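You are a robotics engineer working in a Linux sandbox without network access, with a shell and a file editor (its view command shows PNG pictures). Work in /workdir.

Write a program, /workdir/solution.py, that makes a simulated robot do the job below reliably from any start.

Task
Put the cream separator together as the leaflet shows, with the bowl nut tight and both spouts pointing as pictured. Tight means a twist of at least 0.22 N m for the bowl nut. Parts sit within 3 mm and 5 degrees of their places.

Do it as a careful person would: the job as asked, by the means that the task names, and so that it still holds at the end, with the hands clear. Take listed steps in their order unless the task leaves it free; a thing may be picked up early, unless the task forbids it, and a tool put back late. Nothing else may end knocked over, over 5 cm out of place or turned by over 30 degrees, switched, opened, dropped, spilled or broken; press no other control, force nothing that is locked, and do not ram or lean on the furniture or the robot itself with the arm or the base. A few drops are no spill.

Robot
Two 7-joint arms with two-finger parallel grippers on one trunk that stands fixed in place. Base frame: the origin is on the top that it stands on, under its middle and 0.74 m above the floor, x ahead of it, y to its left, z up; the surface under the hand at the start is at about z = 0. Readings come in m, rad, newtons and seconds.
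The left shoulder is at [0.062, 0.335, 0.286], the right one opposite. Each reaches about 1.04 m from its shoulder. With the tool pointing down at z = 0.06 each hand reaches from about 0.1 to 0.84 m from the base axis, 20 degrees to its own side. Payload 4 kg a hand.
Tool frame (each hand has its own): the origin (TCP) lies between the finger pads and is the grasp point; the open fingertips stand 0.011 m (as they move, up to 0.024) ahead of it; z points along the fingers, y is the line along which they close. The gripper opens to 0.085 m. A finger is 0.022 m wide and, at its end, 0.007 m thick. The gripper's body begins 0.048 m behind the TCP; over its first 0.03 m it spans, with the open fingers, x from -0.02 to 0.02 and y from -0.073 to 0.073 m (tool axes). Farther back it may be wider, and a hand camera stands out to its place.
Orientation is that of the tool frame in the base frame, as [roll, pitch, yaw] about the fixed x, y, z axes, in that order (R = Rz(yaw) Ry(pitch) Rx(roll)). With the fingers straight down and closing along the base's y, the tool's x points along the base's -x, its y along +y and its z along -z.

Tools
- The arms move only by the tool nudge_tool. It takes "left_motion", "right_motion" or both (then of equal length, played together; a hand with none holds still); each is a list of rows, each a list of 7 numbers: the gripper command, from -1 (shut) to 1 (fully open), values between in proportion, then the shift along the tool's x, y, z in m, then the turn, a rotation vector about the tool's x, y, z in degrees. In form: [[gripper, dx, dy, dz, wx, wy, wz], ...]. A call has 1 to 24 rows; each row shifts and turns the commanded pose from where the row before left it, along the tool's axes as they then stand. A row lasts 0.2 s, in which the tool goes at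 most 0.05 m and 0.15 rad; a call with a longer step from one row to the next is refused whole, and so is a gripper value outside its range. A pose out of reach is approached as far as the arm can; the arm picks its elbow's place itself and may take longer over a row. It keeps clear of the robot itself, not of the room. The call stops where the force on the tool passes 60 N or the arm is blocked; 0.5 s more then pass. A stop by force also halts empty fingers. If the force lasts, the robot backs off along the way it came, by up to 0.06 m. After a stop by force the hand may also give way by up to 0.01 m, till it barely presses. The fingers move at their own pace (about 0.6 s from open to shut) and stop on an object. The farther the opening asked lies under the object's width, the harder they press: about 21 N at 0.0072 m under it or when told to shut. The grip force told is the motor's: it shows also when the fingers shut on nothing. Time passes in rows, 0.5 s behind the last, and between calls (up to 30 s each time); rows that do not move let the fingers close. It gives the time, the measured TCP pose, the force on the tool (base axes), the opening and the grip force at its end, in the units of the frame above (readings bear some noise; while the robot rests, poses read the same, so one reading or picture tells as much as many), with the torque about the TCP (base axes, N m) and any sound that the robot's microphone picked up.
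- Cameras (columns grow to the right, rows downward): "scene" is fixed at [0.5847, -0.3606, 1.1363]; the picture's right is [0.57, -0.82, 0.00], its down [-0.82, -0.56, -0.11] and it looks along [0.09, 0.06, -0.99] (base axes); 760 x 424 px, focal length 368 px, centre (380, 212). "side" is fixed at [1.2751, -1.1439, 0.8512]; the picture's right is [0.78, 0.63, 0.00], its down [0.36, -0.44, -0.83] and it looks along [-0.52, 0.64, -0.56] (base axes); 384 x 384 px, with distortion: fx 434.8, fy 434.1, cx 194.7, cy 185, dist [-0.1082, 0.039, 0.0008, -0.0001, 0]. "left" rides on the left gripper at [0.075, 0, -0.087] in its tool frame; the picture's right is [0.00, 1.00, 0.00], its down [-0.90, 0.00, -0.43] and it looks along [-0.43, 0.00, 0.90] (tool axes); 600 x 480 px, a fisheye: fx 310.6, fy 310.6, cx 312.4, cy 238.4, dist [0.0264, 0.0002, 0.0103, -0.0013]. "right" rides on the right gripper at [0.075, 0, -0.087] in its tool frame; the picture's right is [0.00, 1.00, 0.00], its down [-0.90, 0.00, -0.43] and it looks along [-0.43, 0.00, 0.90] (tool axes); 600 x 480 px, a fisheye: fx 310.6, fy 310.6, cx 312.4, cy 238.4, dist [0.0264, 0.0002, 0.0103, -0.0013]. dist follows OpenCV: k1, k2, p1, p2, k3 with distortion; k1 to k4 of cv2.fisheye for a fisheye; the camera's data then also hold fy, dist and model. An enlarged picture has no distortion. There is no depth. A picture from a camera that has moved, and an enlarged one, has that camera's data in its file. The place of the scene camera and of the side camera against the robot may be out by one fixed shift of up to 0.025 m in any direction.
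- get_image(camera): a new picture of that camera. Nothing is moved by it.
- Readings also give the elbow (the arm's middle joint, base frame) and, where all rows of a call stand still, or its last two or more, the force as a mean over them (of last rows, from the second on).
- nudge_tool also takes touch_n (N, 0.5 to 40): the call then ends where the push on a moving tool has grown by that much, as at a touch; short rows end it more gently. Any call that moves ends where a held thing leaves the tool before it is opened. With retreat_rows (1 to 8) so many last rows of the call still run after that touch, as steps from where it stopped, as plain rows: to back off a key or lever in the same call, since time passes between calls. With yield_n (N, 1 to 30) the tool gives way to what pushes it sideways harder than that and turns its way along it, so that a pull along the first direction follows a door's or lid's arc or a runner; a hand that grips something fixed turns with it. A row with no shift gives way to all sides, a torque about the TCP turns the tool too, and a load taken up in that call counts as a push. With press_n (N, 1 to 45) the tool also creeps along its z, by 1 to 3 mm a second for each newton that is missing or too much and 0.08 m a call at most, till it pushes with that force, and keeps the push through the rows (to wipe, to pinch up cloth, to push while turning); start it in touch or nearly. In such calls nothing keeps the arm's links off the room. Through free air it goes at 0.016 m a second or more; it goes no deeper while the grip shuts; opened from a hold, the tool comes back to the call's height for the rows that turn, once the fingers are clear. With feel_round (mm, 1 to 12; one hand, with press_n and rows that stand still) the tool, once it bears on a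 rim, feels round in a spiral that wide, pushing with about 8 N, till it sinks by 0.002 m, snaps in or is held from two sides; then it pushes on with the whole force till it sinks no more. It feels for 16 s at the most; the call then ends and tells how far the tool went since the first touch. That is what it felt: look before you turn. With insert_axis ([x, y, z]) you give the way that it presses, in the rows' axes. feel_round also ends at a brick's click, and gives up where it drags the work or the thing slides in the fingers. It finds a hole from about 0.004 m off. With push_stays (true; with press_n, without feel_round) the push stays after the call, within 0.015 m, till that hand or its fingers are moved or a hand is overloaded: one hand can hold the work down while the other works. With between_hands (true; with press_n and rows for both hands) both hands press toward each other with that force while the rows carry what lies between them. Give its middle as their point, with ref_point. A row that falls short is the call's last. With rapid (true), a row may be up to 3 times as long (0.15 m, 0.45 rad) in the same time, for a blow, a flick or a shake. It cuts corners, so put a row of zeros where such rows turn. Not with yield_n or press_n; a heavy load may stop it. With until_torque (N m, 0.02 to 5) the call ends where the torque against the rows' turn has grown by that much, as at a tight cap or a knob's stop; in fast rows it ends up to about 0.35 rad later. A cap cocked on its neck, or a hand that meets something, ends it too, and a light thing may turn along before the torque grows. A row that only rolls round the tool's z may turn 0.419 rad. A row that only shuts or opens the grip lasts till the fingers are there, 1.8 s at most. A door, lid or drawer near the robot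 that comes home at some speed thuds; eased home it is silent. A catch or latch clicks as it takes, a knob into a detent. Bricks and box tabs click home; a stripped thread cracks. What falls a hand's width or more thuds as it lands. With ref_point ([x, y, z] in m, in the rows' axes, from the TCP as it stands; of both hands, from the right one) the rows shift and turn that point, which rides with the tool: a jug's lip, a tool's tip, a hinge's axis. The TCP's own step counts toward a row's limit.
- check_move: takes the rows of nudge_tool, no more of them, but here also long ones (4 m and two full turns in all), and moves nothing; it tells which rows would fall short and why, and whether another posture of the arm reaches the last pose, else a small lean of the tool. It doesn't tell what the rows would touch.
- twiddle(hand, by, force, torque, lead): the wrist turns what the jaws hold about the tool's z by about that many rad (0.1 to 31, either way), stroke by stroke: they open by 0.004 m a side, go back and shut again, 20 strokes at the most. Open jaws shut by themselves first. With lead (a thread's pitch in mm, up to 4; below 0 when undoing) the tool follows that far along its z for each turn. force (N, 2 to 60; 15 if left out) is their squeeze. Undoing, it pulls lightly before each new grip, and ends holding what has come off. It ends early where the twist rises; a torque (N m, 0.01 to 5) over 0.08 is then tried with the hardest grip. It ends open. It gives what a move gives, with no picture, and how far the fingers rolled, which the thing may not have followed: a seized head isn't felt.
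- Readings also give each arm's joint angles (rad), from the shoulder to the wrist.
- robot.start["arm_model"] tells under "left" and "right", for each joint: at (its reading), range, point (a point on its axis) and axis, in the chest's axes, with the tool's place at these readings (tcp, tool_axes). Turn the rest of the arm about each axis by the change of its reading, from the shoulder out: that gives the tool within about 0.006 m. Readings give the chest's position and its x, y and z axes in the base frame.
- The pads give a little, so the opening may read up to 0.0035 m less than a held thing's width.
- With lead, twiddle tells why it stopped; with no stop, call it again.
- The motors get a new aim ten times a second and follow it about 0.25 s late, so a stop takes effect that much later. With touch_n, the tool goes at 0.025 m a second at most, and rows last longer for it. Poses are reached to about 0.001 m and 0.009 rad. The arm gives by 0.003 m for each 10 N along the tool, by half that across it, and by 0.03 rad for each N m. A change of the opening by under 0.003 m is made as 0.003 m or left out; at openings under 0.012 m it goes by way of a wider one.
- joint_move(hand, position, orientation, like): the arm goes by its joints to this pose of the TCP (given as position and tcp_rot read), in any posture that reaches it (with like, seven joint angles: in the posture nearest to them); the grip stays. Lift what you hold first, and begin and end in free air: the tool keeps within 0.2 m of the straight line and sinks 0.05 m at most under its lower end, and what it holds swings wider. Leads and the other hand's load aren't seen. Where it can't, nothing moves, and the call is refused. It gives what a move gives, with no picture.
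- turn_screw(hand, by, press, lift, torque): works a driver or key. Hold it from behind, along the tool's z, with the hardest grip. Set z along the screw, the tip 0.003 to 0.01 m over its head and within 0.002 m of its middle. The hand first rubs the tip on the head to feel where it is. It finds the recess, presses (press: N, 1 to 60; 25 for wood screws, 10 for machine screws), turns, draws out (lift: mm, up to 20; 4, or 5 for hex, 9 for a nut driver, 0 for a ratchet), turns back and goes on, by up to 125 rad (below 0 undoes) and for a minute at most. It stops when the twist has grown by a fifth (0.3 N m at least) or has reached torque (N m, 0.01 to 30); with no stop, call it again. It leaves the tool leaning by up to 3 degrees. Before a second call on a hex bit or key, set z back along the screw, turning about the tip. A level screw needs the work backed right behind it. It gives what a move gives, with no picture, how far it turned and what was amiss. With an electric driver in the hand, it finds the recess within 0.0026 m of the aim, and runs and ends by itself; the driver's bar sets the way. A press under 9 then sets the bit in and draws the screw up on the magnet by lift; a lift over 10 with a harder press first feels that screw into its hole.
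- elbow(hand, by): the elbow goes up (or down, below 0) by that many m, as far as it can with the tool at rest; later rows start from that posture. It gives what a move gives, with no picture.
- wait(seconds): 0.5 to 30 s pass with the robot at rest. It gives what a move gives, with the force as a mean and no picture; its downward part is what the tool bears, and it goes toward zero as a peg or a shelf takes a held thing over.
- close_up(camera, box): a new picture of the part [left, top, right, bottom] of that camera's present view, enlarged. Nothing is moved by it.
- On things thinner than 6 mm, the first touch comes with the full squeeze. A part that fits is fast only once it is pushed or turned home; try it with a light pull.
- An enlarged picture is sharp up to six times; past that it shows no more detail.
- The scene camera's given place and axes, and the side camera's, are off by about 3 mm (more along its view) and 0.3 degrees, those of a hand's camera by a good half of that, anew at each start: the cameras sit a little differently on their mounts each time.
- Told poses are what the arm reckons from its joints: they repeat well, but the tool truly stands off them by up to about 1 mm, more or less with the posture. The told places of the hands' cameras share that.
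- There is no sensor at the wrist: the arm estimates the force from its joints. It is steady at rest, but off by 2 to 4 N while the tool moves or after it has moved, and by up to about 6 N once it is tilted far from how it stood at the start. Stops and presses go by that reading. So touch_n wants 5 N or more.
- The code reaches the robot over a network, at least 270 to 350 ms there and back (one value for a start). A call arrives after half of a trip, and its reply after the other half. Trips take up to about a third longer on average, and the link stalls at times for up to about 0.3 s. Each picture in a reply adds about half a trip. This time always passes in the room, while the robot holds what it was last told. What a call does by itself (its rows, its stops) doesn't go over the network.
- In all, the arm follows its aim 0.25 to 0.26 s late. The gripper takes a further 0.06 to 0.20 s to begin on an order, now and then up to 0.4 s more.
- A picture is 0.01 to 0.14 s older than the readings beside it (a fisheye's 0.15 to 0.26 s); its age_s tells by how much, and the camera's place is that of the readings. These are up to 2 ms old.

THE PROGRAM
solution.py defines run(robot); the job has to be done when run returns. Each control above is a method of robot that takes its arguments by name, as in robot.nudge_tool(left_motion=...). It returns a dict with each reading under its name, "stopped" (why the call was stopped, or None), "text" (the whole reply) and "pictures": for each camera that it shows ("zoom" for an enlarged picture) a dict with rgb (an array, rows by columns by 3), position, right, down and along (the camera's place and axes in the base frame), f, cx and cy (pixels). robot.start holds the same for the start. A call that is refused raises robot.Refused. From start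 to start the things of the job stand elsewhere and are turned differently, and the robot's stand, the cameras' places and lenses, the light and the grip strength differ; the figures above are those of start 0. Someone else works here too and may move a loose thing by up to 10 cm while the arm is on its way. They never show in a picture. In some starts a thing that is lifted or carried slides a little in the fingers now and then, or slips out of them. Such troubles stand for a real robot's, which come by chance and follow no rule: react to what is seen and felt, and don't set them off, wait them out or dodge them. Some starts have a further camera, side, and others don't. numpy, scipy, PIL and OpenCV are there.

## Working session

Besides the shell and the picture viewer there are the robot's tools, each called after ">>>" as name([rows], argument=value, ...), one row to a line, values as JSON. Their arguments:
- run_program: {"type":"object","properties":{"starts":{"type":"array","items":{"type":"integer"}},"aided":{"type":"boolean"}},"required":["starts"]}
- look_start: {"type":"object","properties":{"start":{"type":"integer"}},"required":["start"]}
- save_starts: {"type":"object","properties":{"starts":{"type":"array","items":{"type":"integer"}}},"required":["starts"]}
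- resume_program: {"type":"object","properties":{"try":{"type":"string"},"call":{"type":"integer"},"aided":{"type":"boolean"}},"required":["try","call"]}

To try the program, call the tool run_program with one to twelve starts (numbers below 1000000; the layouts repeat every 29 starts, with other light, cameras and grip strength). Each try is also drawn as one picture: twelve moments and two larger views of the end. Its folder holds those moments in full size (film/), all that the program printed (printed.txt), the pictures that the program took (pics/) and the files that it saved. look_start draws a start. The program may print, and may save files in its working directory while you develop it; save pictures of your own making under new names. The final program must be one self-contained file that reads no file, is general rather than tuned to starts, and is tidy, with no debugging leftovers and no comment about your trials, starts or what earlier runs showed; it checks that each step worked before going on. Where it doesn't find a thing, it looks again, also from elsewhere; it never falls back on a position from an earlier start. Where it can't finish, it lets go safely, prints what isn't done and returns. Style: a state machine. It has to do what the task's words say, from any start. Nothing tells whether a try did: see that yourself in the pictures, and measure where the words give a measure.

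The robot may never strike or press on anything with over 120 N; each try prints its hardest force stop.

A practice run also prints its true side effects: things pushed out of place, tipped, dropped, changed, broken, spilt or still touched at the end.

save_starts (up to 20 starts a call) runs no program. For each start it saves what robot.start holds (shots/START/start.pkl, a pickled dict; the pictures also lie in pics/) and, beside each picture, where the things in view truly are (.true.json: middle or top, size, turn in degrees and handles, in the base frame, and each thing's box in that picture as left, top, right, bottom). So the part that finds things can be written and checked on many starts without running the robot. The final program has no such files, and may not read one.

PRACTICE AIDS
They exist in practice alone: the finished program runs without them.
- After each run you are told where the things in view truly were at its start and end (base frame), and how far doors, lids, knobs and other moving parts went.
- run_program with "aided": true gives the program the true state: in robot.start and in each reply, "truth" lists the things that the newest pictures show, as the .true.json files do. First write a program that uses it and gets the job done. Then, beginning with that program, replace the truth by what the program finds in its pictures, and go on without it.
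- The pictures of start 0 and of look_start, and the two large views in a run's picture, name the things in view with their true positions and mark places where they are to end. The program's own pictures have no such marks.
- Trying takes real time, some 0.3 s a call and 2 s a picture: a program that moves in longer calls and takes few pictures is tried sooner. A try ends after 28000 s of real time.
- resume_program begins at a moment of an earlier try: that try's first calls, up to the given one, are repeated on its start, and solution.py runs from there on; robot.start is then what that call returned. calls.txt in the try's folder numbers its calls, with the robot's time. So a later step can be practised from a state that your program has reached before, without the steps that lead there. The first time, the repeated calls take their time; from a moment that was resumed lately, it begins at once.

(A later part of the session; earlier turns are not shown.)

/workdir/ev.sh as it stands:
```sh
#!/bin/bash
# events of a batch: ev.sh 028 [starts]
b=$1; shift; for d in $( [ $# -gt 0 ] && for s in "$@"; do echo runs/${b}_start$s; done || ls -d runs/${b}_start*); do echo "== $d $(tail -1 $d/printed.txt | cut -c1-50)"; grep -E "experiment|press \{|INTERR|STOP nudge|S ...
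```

>>> run_program(starts=[41,42,43,44,45,46,47,48,49,50,51,52])

```text
start 41: the program ran to its end; ended at 1168 s after 444 calls; force stops 0; side effects: none; picture: runs/031_start41/film.png
truly, at the start (base frame, m): separator stand middle [0.498, -0.192, 0.048], turned 92.0 degrees; bowl bottom middle [0.496, -0.41, 0.054], turned 90.0 degrees; bowl gasket middle [0.666, -0.333, 0.024], turned 90.0 degrees; milk distributor middle [0.495, -0.488, 0.032], turned 90.0 degrees; cone disc middle [0.58, -0.566, 0.029], turned 90.0 degrees; cone disc middle [0.579, -0.644, 0.029], turned 90.0 degrees; cone disc middle [0.58, -0.488, 0.029], turned 90.0 degrees; cone disc middle [0.664, -0.645, 0.029], turned 90.0 degrees; cone disc middle [0.665, -0.567, 0.029], turned 90.0 degrees; cone disc middle [0.665, -0.489, 0.029], turned 90.0 degrees; copper top disc middle [0.581, -0.41, 0.035], turned 90.0 degrees; bowl hood middle [0.495, -0.566, 0.039], turned 90.0 degrees; skim milk spout middle [0.635, 0.002, 0.033], turned 142.0 degrees; cream spout middle [0.642, 0.168, 0.04], turned -91.0 degrees; float chamber middle [0.459, -0.026, 0.028], turned 94.0 degrees; milk float middle [0.666, -0.411, 0.022], turned 90.0 degrees
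truly, at the end (base frame, m): separator stand middle [0.498, -0.192, 0.048], turned 92.0 degrees; bowl bottom middle [0.541, -0.191, 0.12], turned 88.0 degrees; bowl gasket middle [0.541, -0.19, 0.085], turned 94.0 degrees; milk distributor middle [0.541, -0.19, 0.113], turned 90.0 degrees; cone disc middle [0.541, -0.19, 0.107], turned 85.0 degrees; cone disc middle [0.541, -0.19, 0.113], turned 83.0 degrees; cone disc middle [0.541, -0.19, 0.1], turned 88.0 degrees; cone disc middle [0.541, -0.191, 0.116], turned 86.0 degrees; cone disc middle [0.541, -0.19, 0.11], turned 83.0 degrees; cone disc middle [0.541, -0.19, 0.103], turned 88.0 degrees; copper top disc middle [0.541, -0.191, 0.126], turned 86.0 degrees; bowl hood middle [0.54, -0.191, 0.116], turned 86.0 degrees; skim milk spout middle [0.555, -0.21, 0.097], turned -54.0 degrees; cream spout middle [0.554, -0.17, 0.142], turned 57.0 degrees; float chamber middle [0.54, -0.19, 0.182], turned 94.0 degrees; milk float middle [0.54, -0.189, 0.187], turned 90.0 degrees
The separator is assembled.

start 42: the program ran to its end; ended at 1110 s after 444 calls; force stops 0; side effects: none; picture: runs/031_start42/film.png
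truly, at the start (base frame, m): separator stand middle [0.5, -0.19, 0.048], turned 90.0 degrees; bowl bottom middle [0.502, -0.409, 0.054], turned 89.0 degrees; bowl gasket middle [0.673, -0.333, 0.024], turned 89.0 degrees; milk distributor middle [0.501, -0.487, 0.032], turned 89.0 degrees; cone disc middle [0.585, -0.566, 0.029], turned 89.0 degrees; cone disc middle [0.584, -0.644, 0.029], turned 89.0 degrees; cone disc middle [0.586, -0.488, 0.029], turned 89.0 degrees; cone disc middle [0.669, -0.645, 0.029], turned 89.0 degrees; cone disc middle [0.67, -0.567, 0.029], turned 89.0 degrees; cone disc middle [0.671, -0.489, 0.029], turned 89.0 degrees; copper top disc middle [0.587, -0.41, 0.035], turned 89.0 degrees; bowl hood middle [0.5, -0.565, 0.039], turned 89.0 degrees; skim milk spout middle [0.618, 0.007, 0.033], turned 137.0 degrees; cream spout middle [0.639, 0.171, 0.04], turned -96.0 degrees; float chamber middle [0.44, -0.006, 0.028], turned 89.0 degrees; milk float middle [0.672, -0.411, 0.022], turned 89.0 degrees
truly, at the end (base frame, m): separator stand middle [0.5, -0.19, 0.048], turned 90.0 degrees; bowl bottom middle [0.543, -0.19, 0.12], turned 85.0 degrees; bowl gasket middle [0.543, -0.19, 0.085], turned 87.0 degrees; milk distributor middle [0.544, -0.19, 0.113], turned 85.0 degrees; cone disc middle [0.544, -0.19, 0.107], turned 85.0 degrees; cone disc middle [0.544, -0.19, 0.113], turned 85.0 degrees; cone disc middle [0.544, -0.19, 0.1], turned 84.0 degrees; cone disc middle [0.544, -0.19, 0.116], turned 85.0 degrees; cone disc middle [0.544, -0.19, 0.11], turned 84.0 degrees; cone disc middle [0.544, -0.19, 0.103], turned 84.0 degrees; copper top disc middle [0.544, -0.19, 0.126], turned 85.0 degrees; bowl hood middle [0.543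, -0.19, 0.116], turned 85.0 degrees; skim milk spout middle [0.557, -0.21, 0.097], turned -56.0 degrees; cream spout middle [0.557, -0.17, 0.142], turned 55.0 degrees; float chamber middle [0.544, -0.19, 0.182], turned 89.0 degrees; milk float middle [0.543, -0.19, 0.187], turned 89.0 degrees
The separator is assembled.

start 43: the program ran to its end; ended at 1063 s after 416 calls; force stops 0; side effects: none; picture: runs/031_start43/film.png
truly, at the start (base frame, m): separator stand middle [0.5, -0.19, 0.048], turned 90.0 degrees; bowl bottom middle [0.503, -0.408, 0.054], turned 84.0 degrees; bowl gasket middle [0.68, -0.347, 0.024], turned 84.0 degrees; milk distributor middle [0.496, -0.485, 0.032], turned 84.0 degrees; cone disc middle [0.572, -0.571, 0.029], turned 84.0 degrees; cone disc middle [0.564, -0.649, 0.029], turned 84.0 degrees; cone disc middle [0.58, -0.494, 0.029], turned 84.0 degrees; cone disc middle [0.649, -0.658, 0.029], turned 84.0 degrees; cone disc middle [0.657, -0.58, 0.029], turned 84.0 degrees; cone disc middle [0.665, -0.502, 0.029], turned 84.0 degrees; copper top disc middle [0.588, -0.416, 0.035], turned 84.0 degrees; bowl hood middle [0.488, -0.563, 0.039], turned 84.0 degrees; skim milk spout middle [0.648, -0.006, 0.033], turned 142.0 degrees; cream spout middle [0.655, 0.16, 0.04], turned -91.0 degrees; float chamber middle [0.472, -0.035, 0.028], turned 94.0 degrees; milk float middle [0.673, -0.425, 0.022], turned 84.0 degrees
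truly, at the end (base frame, m): separator stand middle [0.5, -0.19, 0.048], turned 90.0 degrees; bowl bottom middle [0.543, -0.19, 0.12], turned -4.0 degrees; bowl gasket middle [0.543, -0.19, 0.085], turned 87.0 degrees; milk distributor middle [0.544, -0.19, 0.113], turned 78.0 degrees; cone disc middle [0.544, -0.191, 0.107], turned 79.0 degrees; cone disc middle [0.544, -0.19, 0.113], turned 78.0 degrees; cone disc middle [0.544, -0.191, 0.1], turned 78.0 degrees; cone disc middle [0.544, -0.191, 0.116], turned 78.0 degrees; cone disc middle [0.544, -0.191, 0.11], turned 79.0 degrees; cone disc middle [0.544, -0.191, 0.103], turned 81.0 degrees; copper top disc middle [0.544, -0.19, 0.126], turned 79.0 degrees; bowl hood middle [0.543, -0.19, 0.116], turned 78.0 degrees; skim milk spout middle [0.557, -0.21, 0.097], turned -55.0 degrees; cream spout middle [0.558, -0.169, 0.142], turned 55.0 degrees; float chamber middle [0.545, -0.189, 0.182], turned 93.0 degrees; milk float middle [0.544, -0.189, 0.187], turned 85.0 degrees
The separator is assembled.

start 44: the program ran to its end; ended at 1041 s after 403 calls; force stops 0; side effects: none; picture: runs/031_start44/film.png
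truly, at the start (base frame, m): separator stand middle [0.501, -0.191, 0.048], turned 92.0 degrees; bowl bottom middle [0.512, -0.402, 0.054], turned 87.0 degrees; bowl gasket middle [0.685, -0.332, 0.024], turned 87.0 degrees; milk distributor middle [0.508, -0.48, 0.032], turned 87.0 degrees; cone disc middle [0.589, -0.562, 0.029], turned 87.0 degrees; cone disc middle [0.586, -0.639, 0.029], turned 87.0 degrees; cone disc middle [0.593, -0.484, 0.029], turned 87.0 degrees; cone disc middle [0.67, -0.643, 0.029], turned 87.0 degrees; cone disc middle [0.674, -0.565, 0.029], turned 87.0 degrees; cone disc middle [0.678, -0.488, 0.029], turned 87.0 degrees; copper top disc middle [0.596, -0.406, 0.035], turned 87.0 degrees; bowl hood middle [0.504, -0.558, 0.039], turned 87.0 degrees; skim milk spout middle [0.615, -0.007, 0.033], turned 141.0 degrees; cream spout middle [0.624, 0.159, 0.04], turned -92.0 degrees; float chamber middle [0.439, -0.033, 0.028], turned 93.0 degrees; milk float middle [0.681, -0.41, 0.022], turned 87.0 degrees
truly, at the end (base frame, m): separator stand middle [0.501, -0.191, 0.048], turned 92.0 degrees; bowl bottom middle [0.544, -0.19, 0.12], turned 89.0 degrees; bowl gasket middle [0.544, -0.189, 0.085], turned 97.0 degrees; milk distributor middle [0.545, -0.19, 0.113], turned 87.0 degrees; cone disc middle [0.545, -0.19, 0.107], turned 83.0 degrees; cone disc middle [0.546, -0.19, 0.113], turned 84.0 degrees; cone disc middle [0.545, -0.19, 0.1], turned 85.0 degrees; cone disc middle [0.546, -0.189, 0.116], turned 84.0 degrees; cone disc middle [0.546, -0.19, 0.11], turned 84.0 degrees; cone disc middle [0.545, -0.19, 0.103], turned 87.0 degrees; copper top disc middle [0.545, -0.19, 0.126], turned 86.0 degrees; bowl hood middle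 [0.545, -0.189, 0.116], turned 84.0 degrees; skim milk spout middle [0.559, -0.208, 0.097], turned -54.0 degrees; cream spout middle [0.558, -0.168, 0.142], turned 56.0 degrees; float chamber middle [0.544, -0.188, 0.182], turned 93.0 degrees; milk float middle [0.543, -0.187, 0.187], turned 87.0 degrees
The separator is assembled.

start 45: the program ran to its end; ended at 1067 s after 440 calls; force stops 0; side effects: none; picture: runs/031_start45/film.png
truly, at the start (base frame, m): separator stand middle [0.5, -0.19, 0.048], turned 90.0 degrees; bowl bottom middle [0.495, -0.412, 0.054], turned 90.0 degrees; bowl gasket middle [0.665, -0.334, 0.024], turned 90.0 degrees; milk distributor middle [0.495, -0.49, 0.032], turned 90.0 degrees; cone disc middle [0.58, -0.568, 0.029], turned 90.0 degrees; cone disc middle [0.58, -0.646, 0.029], turned 90.0 degrees; cone disc middle [0.58, -0.49, 0.029], turned 90.0 degrees; cone disc middle [0.665, -0.646, 0.029], turned 90.0 degrees; cone disc middle [0.665, -0.568, 0.029], turned 90.0 degrees; cone disc middle [0.665, -0.49, 0.029], turned 90.0 degrees; copper top disc middle [0.58, -0.412, 0.035], turned 90.0 degrees; bowl hood middle [0.495, -0.568, 0.039], turned 90.0 degrees; skim milk spout middle [0.639, -0.002, 0.033], turned 142.0 degrees; cream spout middle [0.647, 0.164, 0.04], turned -91.0 degrees; float chamber middle [0.463, -0.03, 0.028], turned 94.0 degrees; milk float middle [0.665, -0.412, 0.022], turned 90.0 degrees
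truly, at the end (base frame, m): separator stand middle [0.5, -0.19, 0.048], turned 90.0 degrees; bowl bottom middle [0.543, -0.19, 0.12], turned 84.0 degrees; bowl gasket middle [0.544, -0.191, 0.085], turned 97.0 degrees; milk distributor middle [0.543, -0.19, 0.113], turned 84.0 degrees; cone disc middle [0.543, -0.189, 0.107], turned 84.0 degrees; cone disc middle [0.543, -0.19, 0.113], turned 83.0 degrees; cone disc middle [0.543, -0.189, 0.1], turned 83.0 degrees; cone disc middle [0.543, -0.19, 0.116], turned 85.0 degrees; cone disc middle [0.543, -0.189, 0.11], turned 84.0 degrees; cone disc middle [0.543, -0.189, 0.103], turned 84.0 degrees; copper top disc middle [0.543, -0.19, 0.126], turned 89.0 degrees; bowl hood middle [0.542, -0.19, 0.116], turned 85.0 degrees; skim milk spout middle [0.557, -0.21, 0.097], turned -55.0 degrees; cream spout middle [0.557, -0.169, 0.142], turned 55.0 degrees; float chamber middle [0.543, -0.189, 0.182], turned 94.0 degrees; milk float middle [0.542, -0.189, 0.187], turned 90.0 degrees
The separator is assembled.

start 46: the program ran to its end; ended at 1045 s after 420 calls; force stops 0; side effects: none; picture: runs/031_start46/film.png
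truly, at the start (base frame, m): separator stand middle [0.494, -0.189, 0.048], turned 91.0 degrees; bowl bottom middle [0.505, -0.406, 0.054], turned 87.0 degrees; bowl gasket middle [0.678, -0.336, 0.024], turned 87.0 degrees; milk distributor middle [0.501, -0.483, 0.032], turned 87.0 degrees; cone disc middle [0.582, -0.565, 0.029], turned 87.0 degrees; cone disc middle [0.578, -0.643, 0.029], turned 87.0 degrees; cone disc middle [0.586, -0.488, 0.029], turned 87.0 degrees; cone disc middle [0.663, -0.648, 0.029], turned 87.0 degrees; cone disc middle [0.667, -0.57, 0.029], turned 87.0 degrees; cone disc middle [0.671, -0.492, 0.029], turned 87.0 degrees; copper top disc middle [0.589, -0.41, 0.035], turned 87.0 degrees; bowl hood middle [0.497, -0.561, 0.039], turned 87.0 degrees; skim milk spout middle [0.62, 0.007, 0.033], turned 136.0 degrees; cream spout middle [0.643, 0.171, 0.04], turned -97.0 degrees; float chamber middle [0.442, -0.005, 0.028], turned 88.0 degrees; milk float middle [0.674, -0.414, 0.022], turned 87.0 degrees
truly, at the end (base frame, m): separator stand middle [0.494, -0.189, 0.048], turned 91.0 degrees; bowl bottom middle [0.537, -0.189, 0.12], turned 86.0 degrees; bowl gasket middle [0.536, -0.189, 0.085], turned 96.0 degrees; milk distributor middle [0.536, -0.188, 0.113], turned 85.0 degrees; cone disc middle [0.537, -0.189, 0.107], turned 85.0 degrees; cone disc middle [0.537, -0.189, 0.113], turned 85.0 degrees; cone disc middle [0.537, -0.189, 0.1], turned 85.0 degrees; cone disc middle [0.537, -0.189, 0.116], turned 85.0 degrees; cone disc middle [0.537, -0.189, 0.11], turned 85.0 degrees; cone disc middle [0.537, -0.189, 0.103], turned 86.0 degrees; copper top disc middle [0.537, -0.189, 0.126], turned 85.0 degrees; bowl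 hood middle [0.536, -0.188, 0.116], turned 86.0 degrees; skim milk spout middle [0.552, -0.208, 0.097], turned -53.0 degrees; cream spout middle [0.551, -0.167, 0.142], turned 56.0 degrees; float chamber middle [0.538, -0.187, 0.182], turned 88.0 degrees; milk float middle [0.537, -0.187, 0.187], turned 87.0 degrees
The separator is assembled.

start 47: the program ran to its end; ended at 429 s after 165 calls; force stops 0; side effects: none; picture: runs/031_start47/film.png
truly, at the start (base frame, m): separator stand middle [0.5, -0.19, 0.048], turned 90.0 degrees; bowl bottom middle [0.501, -0.402, 0.054], turned 87.0 degrees; bowl gasket middle [0.676, -0.335, 0.024], turned 87.0 degrees; milk distributor middle [0.497, -0.48, 0.032], turned 87.0 degrees; cone disc middle [0.577, -0.563, 0.029], turned 87.0 degrees; cone disc middle [0.572, -0.641, 0.029], turned 87.0 degrees; cone disc middle [0.582, -0.485, 0.029], turned 87.0 degrees; cone disc middle [0.657, -0.646, 0.029], turned 87.0 degrees; cone disc middle [0.662, -0.568, 0.029], turned 87.0 degrees; cone disc middle [0.666, -0.49, 0.029], turned 87.0 degrees; copper top disc middle [0.586, -0.407, 0.035], turned 87.0 degrees; bowl hood middle [0.492, -0.558, 0.039], turned 87.0 degrees; skim milk spout middle [0.628, 0.002, 0.033], turned 140.0 degrees; cream spout middle [0.642, 0.167, 0.04], turned -93.0 degrees; float chamber middle [0.451, -0.02, 0.028], turned 92.0 degrees; milk float middle [0.671, -0.413, 0.022], turned 87.0 degrees
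truly, at the end (base frame, m): separator stand middle [0.5, -0.19, 0.048], turned 90.0 degrees; bowl bottom middle [0.543, -0.19, 0.12], turned 87.0 degrees; bowl gasket middle [0.531, -0.193, 0.087], turned 106.0 degrees; milk distributor middle [0.497, -0.48, 0.032], turned 87.0 degrees; cone disc middle [0.577, -0.563, 0.029], turned 87.0 degrees; cone disc middle [0.572, -0.641, 0.029], turned 87.0 degrees; cone disc middle [0.582, -0.485, 0.029], turned 87.0 degrees; cone disc middle [0.657, -0.646, 0.029], turned 87.0 degrees; cone disc middle [0.662, -0.568, 0.029], turned 87.0 degrees; cone disc middle [0.666, -0.49, 0.029], turned 87.0 degrees; copper top disc middle [0.586, -0.407, 0.035], turned 87.0 degrees; bowl hood middle [0.492, -0.558, 0.039], turned 87.0 degrees; skim milk spout middle [0.628, 0.002, 0.033], turned 140.0 degrees; cream spout middle [0.642, 0.167, 0.04], turned -93.0 degrees; float chamber middle [0.451, -0.02, 0.028], turned 92.0 degrees; milk float middle [0.671, -0.412, 0.022], turned 87.0 degrees
Not done: gasket, distributor, cone disc 1, cone disc 2, cone disc 3, cone disc 4, cone disc 5, cone disc 6, top disc, hood, bowl nut, skim milk spout, cream spout, float chamber, float, tank, plug

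start 48: the program ran to its end; ended at 1014 s after 410 calls; force stops 0; side effects: none; picture: runs/031_start48/film.png
truly, at the start (base frame, m): separator stand middle [0.5, -0.19, 0.048], turned 90.0 degrees; bowl bottom middle [0.51, -0.407, 0.054], turned 89.0 degrees; bowl gasket middle [0.682, -0.333, 0.024], turned 89.0 degrees; milk distributor middle [0.508, -0.485, 0.032], turned 89.0 degrees; cone disc middle [0.592, -0.565, 0.029], turned 89.0 degrees; cone disc middle [0.59, -0.643, 0.029], turned 89.0 degrees; cone disc middle [0.593, -0.487, 0.029], turned 89.0 degrees; cone disc middle [0.675, -0.645, 0.029], turned 89.0 degrees; cone disc middle [0.677, -0.567, 0.029], turned 89.0 degrees; cone disc middle [0.678, -0.489, 0.029], turned 89.0 degrees; copper top disc middle [0.595, -0.409, 0.035], turned 89.0 degrees; bowl hood middle [0.507, -0.563, 0.039], turned 89.0 degrees; skim milk spout middle [0.619, -0.009, 0.033], turned 141.0 degrees; cream spout middle [0.629, 0.156, 0.04], turned -92.0 degrees; float chamber middle [0.443, -0.035, 0.028], turned 93.0 degrees; milk float middle [0.68, -0.411, 0.022], turned 89.0 degrees
truly, at the end (base frame, m): separator stand middle [0.5, -0.19, 0.048], turned 90.0 degrees; bowl bottom middle [0.543, -0.19, 0.12], turned 86.0 degrees; bowl gasket middle [0.543, -0.19, 0.085], turned 96.0 degrees; milk distributor middle [0.543, -0.191, 0.113], turned 85.0 degrees; cone disc middle [0.544, -0.191, 0.107], turned 87.0 degrees; cone disc middle [0.543, -0.191, 0.113], turned 85.0 degrees; cone disc middle [0.544, -0.191, 0.1], turned 85.0 degrees; cone disc middle [0.543, -0.191, 0.116], turned 85.0 degrees; cone disc middle [0.543, -0.191, 0.11], turned 83.0 degrees; cone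 disc middle [0.543, -0.191, 0.103], turned 86.0 degrees; copper top disc middle [0.543, -0.191, 0.126], turned 85.0 degrees; bowl hood middle [0.543, -0.19, 0.116], turned 85.0 degrees; skim milk spout middle [0.557, -0.21, 0.097], turned -56.0 degrees; cream spout middle [0.558, -0.168, 0.142], turned 55.0 degrees; float chamber middle [0.544, -0.188, 0.182], turned 94.0 degrees; milk float middle [0.543, -0.187, 0.187], turned 88.0 degrees
The separator is assembled.

start 49: the program ran to its end; ended at 1030 s after 413 calls; force stops 0; side effects: none; picture: runs/031_start49/film.png
truly, at the start (base frame, m): separator stand middle [0.5, -0.19, 0.048], turned 90.0 degrees; bowl bottom middle [0.495, -0.412, 0.054], turned 90.0 degrees; bowl gasket middle [0.665, -0.334, 0.024], turned 90.0 degrees; milk distributor middle [0.495, -0.49, 0.032], turned 90.0 degrees; cone disc middle [0.58, -0.568, 0.029], turned 90.0 degrees; cone disc middle [0.58, -0.646, 0.029], turned 90.0 degrees; cone disc middle [0.58, -0.49, 0.029], turned 90.0 degrees; cone disc middle [0.665, -0.646, 0.029], turned 90.0 degrees; cone disc middle [0.665, -0.568, 0.029], turned 90.0 degrees; cone disc middle [0.665, -0.49, 0.029], turned 90.0 degrees; copper top disc middle [0.58, -0.412, 0.035], turned 90.0 degrees; bowl hood middle [0.495, -0.568, 0.039], turned 90.0 degrees; skim milk spout middle [0.628, 0.006, 0.033], turned 141.0 degrees; cream spout middle [0.638, 0.172, 0.04], turned -92.0 degrees; float chamber middle [0.452, -0.019, 0.028], turned 93.0 degrees; milk float middle [0.665, -0.412, 0.022], turned 90.0 degrees
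truly, at the end (base frame, m): separator stand middle [0.5, -0.19, 0.048], turned 90.0 degrees; bowl bottom middle [0.543, -0.19, 0.12], turned 87.0 degrees; bowl gasket middle [0.543, -0.19, 0.085], turned 94.0 degrees; milk distributor middle [0.543, -0.19, 0.113], turned 91.0 degrees; cone disc middle [0.544, -0.189, 0.107], turned 87.0 degrees; cone disc middle [0.544, -0.19, 0.113], turned 84.0 degrees; cone disc middle [0.544, -0.189, 0.1], turned 90.0 degrees; cone disc middle [0.543, -0.19, 0.116], turned 86.0 degrees; cone disc middle [0.544, -0.19, 0.11], turned 86.0 degrees; cone disc middle [0.544, -0.189, 0.103], turned 89.0 degrees; copper top disc middle [0.543, -0.19, 0.126], turned 85.0 degrees; bowl hood middle [0.542, -0.19, 0.116], turned 85.0 degrees; skim milk spout middle [0.557, -0.21, 0.097], turned -55.0 degrees; cream spout middle [0.556, -0.17, 0.142], turned 55.0 degrees; float chamber middle [0.543, -0.191, 0.182], turned 93.0 degrees; milk float middle [0.543, -0.19, 0.187], turned 89.0 degrees
The separator is assembled.

start 50: the program ran to its end; ended at 1058 s after 418 calls; force stops 0; side effects: none; picture: runs/031_start50/film.png
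truly, at the start (base frame, m): separator stand middle [0.5, -0.19, 0.048], turned 90.0 degrees; bowl bottom middle [0.487, -0.406, 0.054], turned 89.0 degrees; bowl gasket middle [0.658, -0.332, 0.024], turned 89.0 degrees; milk distributor middle [0.485, -0.484, 0.032], turned 89.0 degrees; cone disc middle [0.568, -0.564, 0.029], turned 89.0 degrees; cone disc middle [0.566, -0.642, 0.029], turned 89.0 degrees; cone disc middle [0.57, -0.486, 0.029], turned 89.0 degrees; cone disc middle [0.651, -0.644, 0.029], turned 89.0 degrees; cone disc middle [0.653, -0.566, 0.029], turned 89.0 degrees; cone disc middle [0.655, -0.488, 0.029], turned 89.0 degrees; copper top disc middle [0.572, -0.408, 0.035], turned 89.0 degrees; bowl hood middle [0.483, -0.562, 0.039], turned 89.0 degrees; skim milk spout middle [0.618, -0.004, 0.033], turned 140.0 degrees; cream spout middle [0.63, 0.161, 0.04], turned -93.0 degrees; float chamber middle [0.441, -0.027, 0.028], turned 92.0 degrees; milk float middle [0.657, -0.41, 0.022], turned 89.0 degrees
truly, at the end (base frame, m): separator stand middle [0.5, -0.19, 0.048], turned 90.0 degrees; bowl bottom middle [0.543, -0.19, 0.12], turned 86.0 degrees; bowl gasket middle [0.543, -0.19, 0.085], turned 94.0 degrees; milk distributor middle [0.543, -0.19, 0.113], turned 85.0 degrees; cone disc middle [0.543, -0.19, 0.107], turned 85.0 degrees; cone disc middle [0.543, -0.19, 0.113], turned 84.0 degrees; cone disc middle [0.544, -0.19, 0.1], turned 85.0 degrees; cone disc middle [0.543, -0.19, 0.116], turned 85.0 degrees; cone disc middle [0.543, -0.19, 0.11], turned 85.0 degrees; cone disc middle [0.543, -0.19, 0.103], turned 86.0 degrees; copper top disc middle [0.543, -0.19, 0.126], turned 85.0 degrees; bowl hood middle [0.543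, -0.19, 0.116], turned 85.0 degrees; skim milk spout middle [0.557, -0.21, 0.097], turned -55.0 degrees; cream spout middle [0.556, -0.169, 0.142], turned 56.0 degrees; float chamber middle [0.543, -0.189, 0.182], turned 94.0 degrees; milk float middle [0.542, -0.189, 0.187], turned 86.0 degrees
The separator is assembled.

start 51: the program ran to its end; ended at 1075 s after 424 calls; force stops 0; side effects: none; picture: runs/031_start51/film.png
truly, at the start (base frame, m): separator stand middle [0.505, -0.19, 0.048], turned 88.0 degrees; bowl bottom middle [0.485, -0.408, 0.054], turned 92.0 degrees; bowl gasket middle [0.651, -0.323, 0.024], turned 92.0 degrees; milk distributor middle [0.488, -0.486, 0.032], turned 92.0 degrees; cone disc middle [0.576, -0.561, 0.029], turned 92.0 degrees; cone disc middle [0.579, -0.639, 0.029], turned 92.0 degrees; cone disc middle [0.573, -0.483, 0.029], turned 92.0 degrees; cone disc middle [0.664, -0.635, 0.029], turned 92.0 degrees; cone disc middle [0.661, -0.557, 0.029], turned 92.0 degrees; cone disc middle [0.658, -0.479, 0.029], turned 92.0 degrees; copper top disc middle [0.57, -0.405, 0.035], turned 92.0 degrees; bowl hood middle [0.491, -0.564, 0.039], turned 92.0 degrees; skim milk spout middle [0.62, 0.003, 0.033], turned 141.0 degrees; cream spout middle [0.63, 0.169, 0.04], turned -92.0 degrees; float chamber middle [0.443, -0.023, 0.028], turned 93.0 degrees; milk float middle [0.655, -0.401, 0.022], turned 92.0 degrees
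truly, at the end (base frame, m): separator stand middle [0.505, -0.19, 0.048], turned 88.0 degrees; bowl bottom middle [0.548, -0.191, 0.12], turned 86.0 degrees; bowl gasket middle [0.547, -0.191, 0.085], turned 94.0 degrees; milk distributor middle [0.548, -0.191, 0.113], turned 93.0 degrees; cone disc middle [0.548, -0.191, 0.107], turned 94.0 degrees; cone disc middle [0.548, -0.191, 0.113], turned 95.0 degrees; cone disc middle [0.548, -0.191, 0.1], turned 97.0 degrees; cone disc middle [0.548, -0.191, 0.116], turned 97.0 degrees; cone disc middle [0.548, -0.191, 0.11], turned 96.0 degrees; cone disc middle [0.548, -0.191, 0.103], turned 95.0 degrees; copper top disc middle [0.548, -0.191, 0.126], turned 90.0 degrees; bowl hood middle [0.548, -0.19, 0.116], turned 90.0 degrees; skim milk spout middle [0.561, -0.211, 0.097], turned -58.0 degrees; cream spout middle [0.563, -0.17, 0.142], turned 53.0 degrees; float chamber middle [0.549, -0.189, 0.182], turned 94.0 degrees; milk float middle [0.548, -0.189, 0.187], turned 93.0 degrees
The separator is assembled.

start 52: the program ran to its end; ended at 1016 s after 403 calls; force stops 0; side effects: none; picture: runs/031_start52/film.png
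truly, at the start (base frame, m): separator stand middle [0.5, -0.19, 0.048], turned 90.0 degrees; bowl bottom middle [0.492, -0.414, 0.054], turned 89.0 degrees; bowl gasket middle [0.663, -0.338, 0.024], turned 89.0 degrees; milk distributor middle [0.491, -0.492, 0.032], turned 89.0 degrees; cone disc middle [0.575, -0.571, 0.029], turned 89.0 degrees; cone disc middle [0.574, -0.649, 0.029], turned 89.0 degrees; cone disc middle [0.576, -0.493, 0.029], turned 89.0 degrees; cone disc middle [0.659, -0.65, 0.029], turned 89.0 degrees; cone disc middle [0.66, -0.572, 0.029], turned 89.0 degrees; cone disc middle [0.661, -0.494, 0.029], turned 89.0 degrees; copper top disc middle [0.577, -0.415, 0.035], turned 89.0 degrees; bowl hood middle [0.49, -0.57, 0.039], turned 89.0 degrees; skim milk spout middle [0.623, 0.01, 0.033], turned 140.0 degrees; cream spout middle [0.635, 0.175, 0.04], turned -93.0 degrees; float chamber middle [0.446, -0.014, 0.028], turned 92.0 degrees; milk float middle [0.662, -0.416, 0.022], turned 89.0 degrees
truly, at the end (base frame, m): separator stand middle [0.5, -0.19, 0.048], turned 90.0 degrees; bowl bottom middle [0.543, -0.19, 0.12], turned 87.0 degrees; bowl gasket middle [0.543, -0.19, 0.085], turned 97.0 degrees; milk distributor middle [0.543, -0.19, 0.113], turned 87.0 degrees; cone disc middle [0.544, -0.191, 0.107], turned 87.0 degrees; cone disc middle [0.543, -0.191, 0.113], turned 86.0 degrees; cone disc middle [0.543, -0.19, 0.1], turned 86.0 degrees; cone disc middle [0.544, -0.191, 0.116], turned 86.0 degrees; cone disc middle [0.544, -0.191, 0.11], turned 86.0 degrees; cone disc middle [0.544, -0.19, 0.103], turned 86.0 degrees; copper top disc middle [0.544, -0.191, 0.126], turned 86.0 degrees; bowl hood middle [0.544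, -0.19, 0.116], turned 85.0 degrees; skim milk spout middle [0.556, -0.21, 0.097], turned -56.0 degrees; cream spout middle [0.557, -0.169, 0.142], turned 55.0 degrees; float chamber middle [0.544, -0.189, 0.182], turned 93.0 degrees; milk float middle [0.542, -0.188, 0.187], turned 89.0 degrees
The separator is assembled.
```

```bash
cd /workdir && ./ev.sh 031 | cut -c1-170; python3 st.py 031 | cut -c1-230; grep -h "twiddle" runs/031_start*/log.txt | grep -v STOP | cut -c1-200 | head -8; grep -c "torque asked for" runs/031_start*/log.txt
```

```text
== runs/031_start41 The separator is assembled.
[132]   press {'press_n': 10, 'feel_round': 3} [ 539.1 -192.1  116.4] [-3.06, -0.001, -0.012] [2.0, -3.3, 8.2] right joints allow a turn about the too
[210]   press {'press_n': 10, 'feel_round': 3} [ 540.5 -189.4  129.6] [-3.11, -0.007, -0.034] [-3.0, -4.7, 9.4] right joints allow a turn about the to
[212] insert(8) -> CARRY t=539 [ 0.7  2.6 81.4] w 48.7
[220]   STOP nudge_tool stopped in row 3 (right hand): it sank and bears again, or is held from two sides; the commanded pose is now the measured one
[220]   press {'press_n': 10, 'feel_round': 3} [ 541.  -190.4  130.9] [-3.112, -0.019, 0.0] [-0.5, -1.7, 1.8] right joints allow a turn about the tool
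[222] insert(8) -> CARRY t=559 [ 1.  -0.3 82.1] w 48.7
[232]   press {'press_n': 10, 'feel_round': 3} [ 541.7 -189.8  129.5] [-3.103, -0.047, -0.01] [-3.3, -0.4, 5.8] right joints allow a turn about the to
[333] approach(13) -> LOCATE t=963
[335] locate(13) -> SEARCH t=965 left 180 -1 180.00
[337] search(13) -> CHOOSE t=970 TANK 467,162,9 PLUG 491,-643,9 FLOAT 662,-410,9 CHAMBER 454,-22,0 CREAM 603,138,11
== runs/031_start42 The separator is assembled.
[63] approach(1) -> LOCATE t=196
[65] locate(1) -> SEARCH t=200 right 240 -1 250.00
[67] search(1) -> CHOOSE t=206 DISTRIBUTOR 500,-487,10 DISC 585,-487,23 TANK 465,180,6 DISC 670,-489,23 DISC 670,-566,23 DISC 584,-565,23 DISC 583,-64
[74] approach(1) INTERRUPTED something is in the fingers' way [ 698.  -351.6   49.1] w 18.9 [-0.5  1.4 -0.5  0.7 -0.3  1.5  2. ]
[82] approach(1) INTERRUPTED something is in the fingers' way [ 688.7 -364.2   48.6] w 20.0 [-0.8  1.2 -0.7  1.4 -0.5  0.7  2. ]
[90] approach(1) INTERRUPTED something is in the fingers' way [ 699.3 -352.5   48.9] w 19.6 [-0.5  1.4 -0.5  0.7 -0.3  1.5  2. ]
[92]   TEXT nudge_tool each, approached as far as the arm can: row 8 (row 8: joint 4, 6 at its end (1 is at the shoulder); short by 0.029 m and 0.0 ra
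[171]   STOP nudge_tool stopped in row 3 (right hand): it sank and bears again, or is held from two sides; the commanded pose is now the measured one
[171]   press {'press_n': 10, 'feel_round': 3} [ 543.  -189.9  117.4] [-3.115, -0.001, 0.003] [-1.2, -1.9, 0.2] right joints allow a turn about the to
== runs/031_start43 The separator is assembled.
[45]   press {'press_n': 6, 'until_torque': 0.15} [ 543.1 -190.   144.1] [-3.135, -0.005, -0.923] [-1.5, -1.9, 3.3] right joints allow a turn about th
[47]   STOP nudge_tool stopped in row 14 (right hand): the torque grew by the amount asked; the commanded pose is now the measured one
[47]   press {'press_n': 6, 'until_torque': 0.15} [ 542.3 -189.6  133. ] [-3.127, -0.004, -1.415] [-0.3, 1.5, -2.1] right joints allow a turn about th
[373]   STOP nudge_tool stopped in row 5 (right hand): the held thing left the tool; the commanded pose is now the measured one
[373] carry(16) INTERRUPTED the part left the fingers [480.5  26.2 151. ] w 0.0 [ 0.7  0.7 -0.   1.3  0.   1.1 -0.7]
[375] recover(16) -> SEARCH t=986
[377] search(16) -> CHOOSE t=988 PLUG 478,-644,10 TANK 481,157,9
== runs/031_start44 The separator is assembled.
[129]   STOP nudge_tool stopped in row 3 (right hand): it sank and bears again, or is held from two sides; the commanded pose is now the measured one
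[129]   press {'press_n': 10, 'feel_round': 3} [ 541.6 -191.7  117.2] [-3.115, -0.018, -0.004] [1.1, 0.7, 1.1] right joints allow a turn about the too
== runs/031_start45 The separator is assembled.
[69]   STOP nudge_tool stopped in row 4 (right hand): the held thing left the tool; the commanded pose is now the measured one
[69] carry(1) INTERRUPTED the part left the fingers [ 638.5 -331.6  147.7] w 0.0 [-0.9  1.  -0.8  1.6 -0.4  0.6  1.7]
[71] recover(1) -> SEARCH t=195
[73] search(1) -> CHOOSE t=200 DISTRIBUTOR 493,-489,9 DISC 578,-490,22 DISC 662,-568,22 TANK 469,154,7 DISC 662,-645,22 DISC 578,-567,22 DISC 663,-490
[398]   STOP nudge_tool stopped in row 11 (right hand): the held thing left the tool; the commanded pose is now the measured one
[398]   TEXT nudge_tool ion: [-0.0001, -0.0, 0.2859] chest axes: [[1.0, 0.0, 0.0], [0.0, 1.0, 0.0], [0.0, 0.0, 1.0]] heard: thud stopped in row 11 (ri
[398] carry(16) INTERRUPTED the part left the fingers [479.5 -66.8 229.8] w 0.0 [ 0.5  0.5 -0.   1.4  0.   1.2 -0.6]
[400] recover(16) -> SEARCH t=993
[402] search(16) -> CHOOSE t=996 PLUG 492,-645,9 TANK 480,30,8
== runs/031_start46 The separator is assembled.
== runs/031_start47 Not done: gasket, distributor, cone disc 1, cone d
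[84] verify(1) -> NUDGE t=235
[93] verify(1) -> NUDGE t=256
[102] verify(1) -> NUDGE t=278
[111] verify(1) -> NUDGE t=300
[120] verify(1) -> NUDGE t=321
[131] verify(1) -> NUDGE t=346
[141] verify(1) -> NUDGE t=368
[150] verify(1) -> NUDGE t=390
[159] verify(1) -> NUDGE t=411
== runs/031_start48 The separator is assembled.
[56]   STOP nudge_tool stopped in row 2 (right hand): the held thing left the tool; the commanded pose is now the measured one
== runs/031_start49 The separator is assembled.
[192]   press {'press_n': 10, 'feel_round': 3} [ 541.  -189.2  124.7] [-3.138, -0.009, 0.009] [-2.0, -0.7, 10.4] right joints allow a turn about the t
== runs/031_start50 The separator is assembled.
[359]   STOP nudge_tool stopped in row 5 (right hand): the held thing left the tool; the commanded pose is now the measured one
[359] pick(15) INTERRUPTED the part left the fingers [ 657.1 -410.    77.1] w 0.0 [-0.1  0.9  0.1  1.2 -0.1  1.   0.2]
[361] recover(15) -> SEARCH t=950
[363] search(15) -> CHOOSE t=953 TANK 454,161,8 PLUG 482,-636,9 FLOAT 652,-408,9
== runs/031_start51 The separator is assembled.
[191]   STOP nudge_tool stopped in row 3 (right hand): it sank and bears again, or is held from two sides; the commanded pose is now the measured one
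[191]   press {'press_n': 10, 'feel_round': 3} [ 545.9 -193.   125.4] [3.117, -0.014, -0.007] [1.3, 0.3, -1.0] right joints allow a turn about the too
[212]   STOP nudge_tool stopped in row 3 (right hand): it sank and bears again, or is held from two sides; the commanded pose is now the measured one
[212]   press {'press_n': 10, 'feel_round': 3} [ 545.3 -192.8  129.2] [3.128, -0.028, -0.005] [0.9, 0.7, 1.4] right joints allow a turn about the tool
== runs/031_start52 The separator is assembled.
0 12 roach xy0.4 z-0.6..0.4 t0.7 s0.71 | guide xy1.0 z0.2..0.7 t0.5 s0.64 | nsert xy2.0 z-0.3..1.2 | erify xy0.7 z0.0..1.1 t0.3 s0.71
1 20 roach xy4.8 z-1.7..1.2 t23.2 s0.57 | guide xy5.0 z-0.5..0.2 t0.5 s0.54 | nsert xy1.1 z6.9..8.0 | erify xy5.1 z-2.5..4.7 t13.1 s0.54
2 11 roach xy0.6 z-1.2..-0.1 t0.5 s0.94 | guide xy1.5 z-0.1..0.7 t0.4 s0.64 | nsert xy1.0 z-0.3..0.7 | erify xy1.0 z-0.4..1.2 t0.3 s0.88
3 11 roach xy0.7 z0.2..1.1 t0.2 s0.88 | guide xy0.5 z-0.3..0.3 t0.4 s0.61 | nsert xy1.1 z2.1..6.5 | erify xy1.0 z0.1..1.3 t1.6 s0.73
4 11 roach xy0.6 z0.1..0.9 t0.2 s0.91 | guide xy0.4 z-0.4..0.2 t0.6 s0.60 | nsert xy3.0 z0.6..3.2 | erify xy0.9 z0.3..1.5 t0.8 s0.71
5 11 roach xy0.6 z-0.0..0.8 t0.2 s0.91 | guide xy0.4 z-0.4..0.4 t0.8 s0.64 | nsert xy0.8 z-0.1..2.8 | erify xy0.9 z0.2..1.9 t0.7 s0.71
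6 11 roach xy0.5 z-0.1..1.0 t0.2 s0.90 | guide xy0.4 z-0.3..0.3 t0.9 s0.66 | nsert xy1.0 z0.6..3.6 | erify xy0.8 z0.1..1.4 t0.6 s0.65
7 11 roach xy0.6 z-0.2..1.0 t0.2 s0.91 | guide xy0.3 z-0.2..0.3 t1.1 s0.60 | nsert xy3.2 z-0.5..3.1 | erify xy1.5 z0.2..1.3 t0.3 s0.70
8 11 roach xy0.7 z-0.0..1.0 t0.2 s0.92 | guide xy0.5 z-0.3..0.3 t1.2 s0.60 | nsert xy3.2 z0.0..82.1 | erify xy1.9 z0.1..1.1 t0.8 s0.70
9 11 roach xy1.0 z-0.2..0.8 t0.3 s0.90 | guide xy0.5 z-0.0..0.5 t1.2 s0.62 | nsert xy0.9 z-1.0..0.1 | erify xy1.4 z-0.4..0.6 t0.4 s0.87
10 11 roach xy1.1 z-0.6..0.3 t0.3 s0.80 | guide xy0.4 z-0.5..0.5 t1.1 s0.65 | nsert xy0.9 z-0.5..1.2 | erify xy1.2 z-0.0..0.5 t0.6 s0.79
11 11 roach xy0.7 z-0.2..0.5 t0.5 s0.83 | guide xy0.5 z-0.7..0.0 t1.0 s0.57 | nsert xy1.0 z11.7..12.9 | erify xy1.5 z0.2..1.6 t1.1 s0.75
12 11 roach xy1.1 z-0.9..0.7 t0.8 s0.62 | guide xy0.7 z0.2..1.3 t1.0 s0.44 | nsert xy1.2 z0.2..1.7 | erify xy0.7 z-0.1..1.1 t0.5 s0.63
13 11 roach xy1.1 z-1.6..1.3 t0.5 s0.12 | guide xy1.0 z-0.1..1.0 t0.2 s0.64 | nsert xy0.9 z-1.4..-0.5 | erify xy1.7 z-0.2..0.7 t0.7 s0.79
14 11 roach xy1.0 z-1.2..-0.0 t1.2 s0.63 | guide xy1.0 z-0.6..0.3 t0.6 s0.79 | nsert xy1.0 z-0.2..1.1 | erify xy1.3 z-0.7..1.1 t1.8 s0.66
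15 11 roach xy0.6 z-1.1..0.1 t0.9 s0.69 | guide xy1.1 z-0.8..0.6 t0.4 s0.62 | nsert xy0.8 z-0.7..0.8 | erify xy1.3 z-2.7..0.9 t1.5 s0.69
16 11 roach xy0.9 z-2.3..-0.8 t0.3 s0.76 | guide xy0.9 z-0.7..0.4 t0.6 s0.74 | nsert xy1.4 z-0.9..1.3 | erify xy1.8 z-0.5..0.9 t0.2 s0.92
17 11 roach xy1.2 z0.1..1.0 t1.0 s0.60 | guide xy0.4 z-0.1..0.9 t0.2 s0.93 | nsert xy0.6 z-0.2..2.6 | erify xy1.8 z-2.7..1.5 t3.4 s0.75
[291]   twiddle fingers rolled: 15.882 | strokes: 6 [ 540.1 -190.   178.8]
[292]   twiddle fingers rolled: 12.566 | strokes: 5 [ 539.8 -190.2  175.2]
[293]   twiddle fingers rolled: 10.018 | strokes: 6 | stopped: the twist at the wrist rose to the torque asked for [ 540.7 -190.8  172.8]
[300]   twiddle fingers rolled: 15.882 | strokes: 6 [ 543.3 -190.   176.3]
[301]   twiddle fingers rolled: 12.566 | strokes: 5 [ 543.3 -189.9  171.9]
[302]   twiddle fingers rolled: 9.756 | strokes: 6 | stopped: the twist at the wrist rose to the torque asked for [ 543.5 -189.9  169.5]
[260]   twiddle fingers rolled: 15.882 | strokes: 6 [ 543.5 -190.1  178.1]
[261]   twiddle fingers rolled: 12.566 | strokes: 5 [ 543.4 -189.8  174.7]
runs/031_start41/log.txt:2
runs/031_start42/log.txt:2
runs/031_start43/log.txt:2
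runs/031_start44/log.txt:2
runs/031_start45/log.txt:2
runs/031_start46/log.txt:2
runs/031_start47/log.txt:0
runs/031_start48/log.txt:2
runs/031_start49/log.txt:2
runs/031_start50/log.txt:2
runs/031_start51/log.txt:2
runs/031_start52/log.txt:2
```

```bash
cd /workdir && sed -n '/choose(1)/,$p' runs/031_start47/log.txt | cut -c1-170 | head -70; ls runs/031_start47/ov | grep jpg | tr '\n' ' '
```

```text
[48] choose(1) -> LOCATE t=170
[50]   fit measure GASKET d [ 1.6 -2.2  0.6] at [ 675.1 -334.8   21.5] tilt 0.6 0.82
[50]   fit measure GASKET d [ 1.6 -2.2  0.6] at [ 675.1 -334.8   21.5] tilt 0.6 0.82
[50]   fit measure GASKET d [ 0.1  0.2 -0.6] at [ 675.1 -334.5   21.9] tilt 0.4 0.77
[50] locate(1) -> APPROACH t=175 right 240 0 240.00
[53]   fit approach GASKET d [-0.1 -0.4 -1.5] at [ 675.1 -334.9   21. ] tilt 0.1 0.75
[53] approach(1) -> LOOSEN t=180
[57] loosen(1) -> LOCATE t=186
[59]   fit measure GASKET d [-0.  -0.2 -0.4] at [ 680.3 -337.8   21.6] tilt 8.4 0.88
[59]   fit measure GASKET d [-0.  -0.2 -0.4] at [ 680.3 -337.8   21.6] tilt 8.4 0.86
[59] locate(1) -> APPROACH t=188 right 240 -1 250.00
[64]   fit approach GASKET d [0.1 0.5 0.3] at [ 680.4 -337.3   21.9] tilt 8.7 0.90
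[64] approach(1) -> PICK t=197
[66] pick(1) -> CARRY t=201 w 4.0 [-52  68 -52  91  -6  30  93]
[68]   fit measure_guide STAND d [-4.9 -0.9 -0.3] at [ 538.1 -190.8   -0.4] tilt 0.0 0.62
[68] carry(1) -> ALIGN t=206
[69]   fit measure_held GASKET d [0.8 1.2 3.9] at [ 544.4 -188.5  182.1] tilt 2.7 0.97
[70] align(1) -> INSERT t=208
[78] insert(1) -> RELEASE t=222 [-0.9  0.5  8. ] w 4.0
[80] release(1) -> VERIFY t=226 [-55  49 -65 113 -14  30  85]
[82]   fit verify GASKET d [-0.8 -2.1  4.3] at [ 537.3 -192.9   87.3] tilt 12.3 0.81
[82]   fit verify GASKET d [-0.8 -2.1 -0.1] at [ 537.3 -192.9   87.4] tilt 12.5 0.80
[84]   fit verify GASKET d [-0.8 -1.5  4.2] at [ 537.3 -192.3   87.2] tilt 12.2 0.78
[84]   fit verify GASKET d [-0.7 -1.5  0. ] at [ 537.4 -192.3   87.5] tilt 12.4 0.78
[84] verify(1) -> NUDGE t=235
[89] nudge(1) -> VERIFY t=249
[91]   fit verify GASKET d [-0.1 -2.   4.7] at [ 538.  -192.8   87.7] tilt 12.7 0.79
[91]   fit verify GASKET d [-0.1 -1.9  0.3] at [ 538.  -192.7   87.8] tilt 12.8 0.80
[93]   fit verify GASKET d [ 0.1 -1.9  4.8] at [ 538.1 -192.7   87.8] tilt 12.1 0.78
[93]   fit verify GASKET d [ 0.1 -1.9  0.5] at [ 538.2 -192.7   88. ] tilt 12.5 0.82
[93] verify(1) -> NUDGE t=256
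[98] nudge(1) -> VERIFY t=270
[100]   fit verify GASKET d [ 4.9  1.  -2.3] at [ 543.  -189.8   80.7] tilt 1.1 0.55
[100]   fit verify GASKET d [-0.5 -2.1 -0.1] at [ 537.6 -192.9   87.4] tilt 13.4 0.82
[102]   fit verify GASKET d [-0.5 -1.4  4.1] at [ 537.6 -192.2   87.1] tilt 12.8 0.78
[102]   fit verify GASKET d [-0.5 -1.4 -0.1] at [ 537.6 -192.2   87.4] tilt 13.6 0.81
[102] verify(1) -> NUDGE t=278
[107] nudge(1) -> VERIFY t=292
[109]   fit verify GASKET d [ 4.9  1.3 -2.5] at [ 543.  -189.5   80.5] tilt 2.1 0.56
[109]   fit verify GASKET d [-0.5 -1.5 -0.3] at [ 537.6 -192.3   87.2] tilt 13.4 0.81
[111]   fit verify GASKET d [-0.5 -1.4  4.4] at [ 537.6 -192.2   87.4] tilt 12.9 0.83
[111]   fit verify GASKET d [-0.5 -1.4  0.2] at [ 537.6 -192.2   87.7] tilt 13.2 0.83
[111] verify(1) -> NUDGE t=300
[116] nudge(1) -> VERIFY t=314
[118]   fit verify GASKET d [-0.2 -1.7  3.6] at [ 537.9 -192.5   86.6] tilt 10.1 0.60
[118]   fit verify GASKET d [-0.4 -1.8 -0.2] at [ 537.7 -192.6   87.3] tilt 13.3 0.80
[120]   fit verify GASKET d [-0.3 -1.4  4. ] at [ 537.8 -192.2   87. ] tilt 12.8 0.81
[120]   fit verify GASKET d [-0.2 -1.4 -0.1] at [ 537.8 -192.2   87.4] tilt 13.2 0.82
[120] verify(1) -> NUDGE t=321
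[127] nudge(1) -> VERIFY t=339
[129]   fit verify GASKET d [-0.4 -1.4  3.5] at [ 537.7 -192.2   86.5] tilt 9.5 0.59
[129]   fit verify GASKET d [-0.5 -1.4 -0.2] at [ 537.6 -192.2   87.3] tilt 13.3 0.80
[131]   fit verify GASKET d [-0.5 -1.5  4.3] at [ 537.6 -192.3   87.3] tilt 12.5 0.81
[131]   fit verify GASKET d [-0.5 -1.5 -0.1] at [ 537.6 -192.3   87.4] tilt 12.9 0.83
[131] verify(1) -> NUDGE t=346
[137] nudge(1) -> VERIFY t=361
[139]   fit verify GASKET d [-0.4 -1.3  4.3] at [ 537.7 -192.1   87.3] tilt 13.0 0.78
[139]   fit verify GASKET d [-0.4 -1.4 -0.3] at [ 537.7 -192.2   87.2] tilt 13.3 0.79
[141]   fit verify GASKET d [-0.2 -1.2  4.3] at [ 537.9 -192.    87.3] tilt 12.5 0.76
[141]   fit verify GASKET d [-0.2 -1.3  0.1] at [ 537.9 -192.1   87.6] tilt 13.1 0.77
[141] verify(1) -> NUDGE t=368
[146] nudge(1) -> VERIFY t=383
[148]   fit verify GASKET d [-0.4 -1.4  4.3] at [ 537.7 -192.2   87.3] tilt 13.1 0.80
[148]   fit verify GASKET d [-0.4 -1.4 -0.1] at [ 537.7 -192.2   87.4] tilt 13.3 0.79
[150]   fit verify GASKET d [-0.3 -1.5  4.6] at [ 537.8 -192.3   87.6] tilt 12.7 0.81
[150]   fit verify GASKET d [-0.4 -1.6 -0.1] at [ 537.7 -192.4   87.4] tilt 13.3 0.84
[150] verify(1) -> NUDGE t=390
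[155] nudge(1) -> VERIFY t=404
[157]   fit verify GASKET d [-0.3 -1.7  1.8] at [ 537.8 -192.5   84.8] tilt 8.8 0.54
[157]   fit verify GASKET d [-0.4 -1.5 -0.4] at [ 537.7 -192.3   87.1] tilt 13.3 0.79
021_calibrate_0.jpg 023_calibrate_0.jpg 025_calibrate_0.jpg 027_calibrate_0.jpg 029_calibrate_0.jpg 031_measure_0.jpg 031_measure_0b.jpg 035_approach_0.jpg 039_measure_guide_0.jpg 040_measure_held_0.jpg 048_verify_0.jpg 050_measure_1.jpg 050_measure_1b.jpg 050_measure_1bb.jpg 053_approach_1.jpg 059_measure_1.jpg 059_measure_1b.jpg 064_approach_1.jpg 068_measure_guide_1.jpg 069_measure_held_1.jpg 082_verify_1.jpg 082_verify_1b.jpg 084_verify_1.jpg 084_verify_1b.jpg 091_verify_1.jpg 091_verify_1b.jpg 093_verify_1.jpg 093_verify_1b.jpg 100_verify_1.jpg 100_verify_1b.jpg 102_verify_1.jpg 102_verify_1b.jpg 109_verify_1.jpg 109_verify_1b.jpg 111_verify_1.jpg 111_verify_1b.jpg 118_verify_1.jpg 118_verify_1b.jpg 120_verify_1.jpg 120_verify_1b.jpg 129_verify_1.jpg 129_verify_1b.jpg 131_verify_1.jpg 131_verify_1b.jpg 139_verify_1.jpg 139_verify_1b.jpg 141_verify_1.jpg 141_verify_1b.jpg 148_verify_1.jpg 148_verify_1b.jpg 150_verify_1.jpg 150_verify_1b.jpg 157_verify_1.jpg 157_verify_1b.jpg 159_verify_1.jpg 159_verify_1b.jpg 
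```

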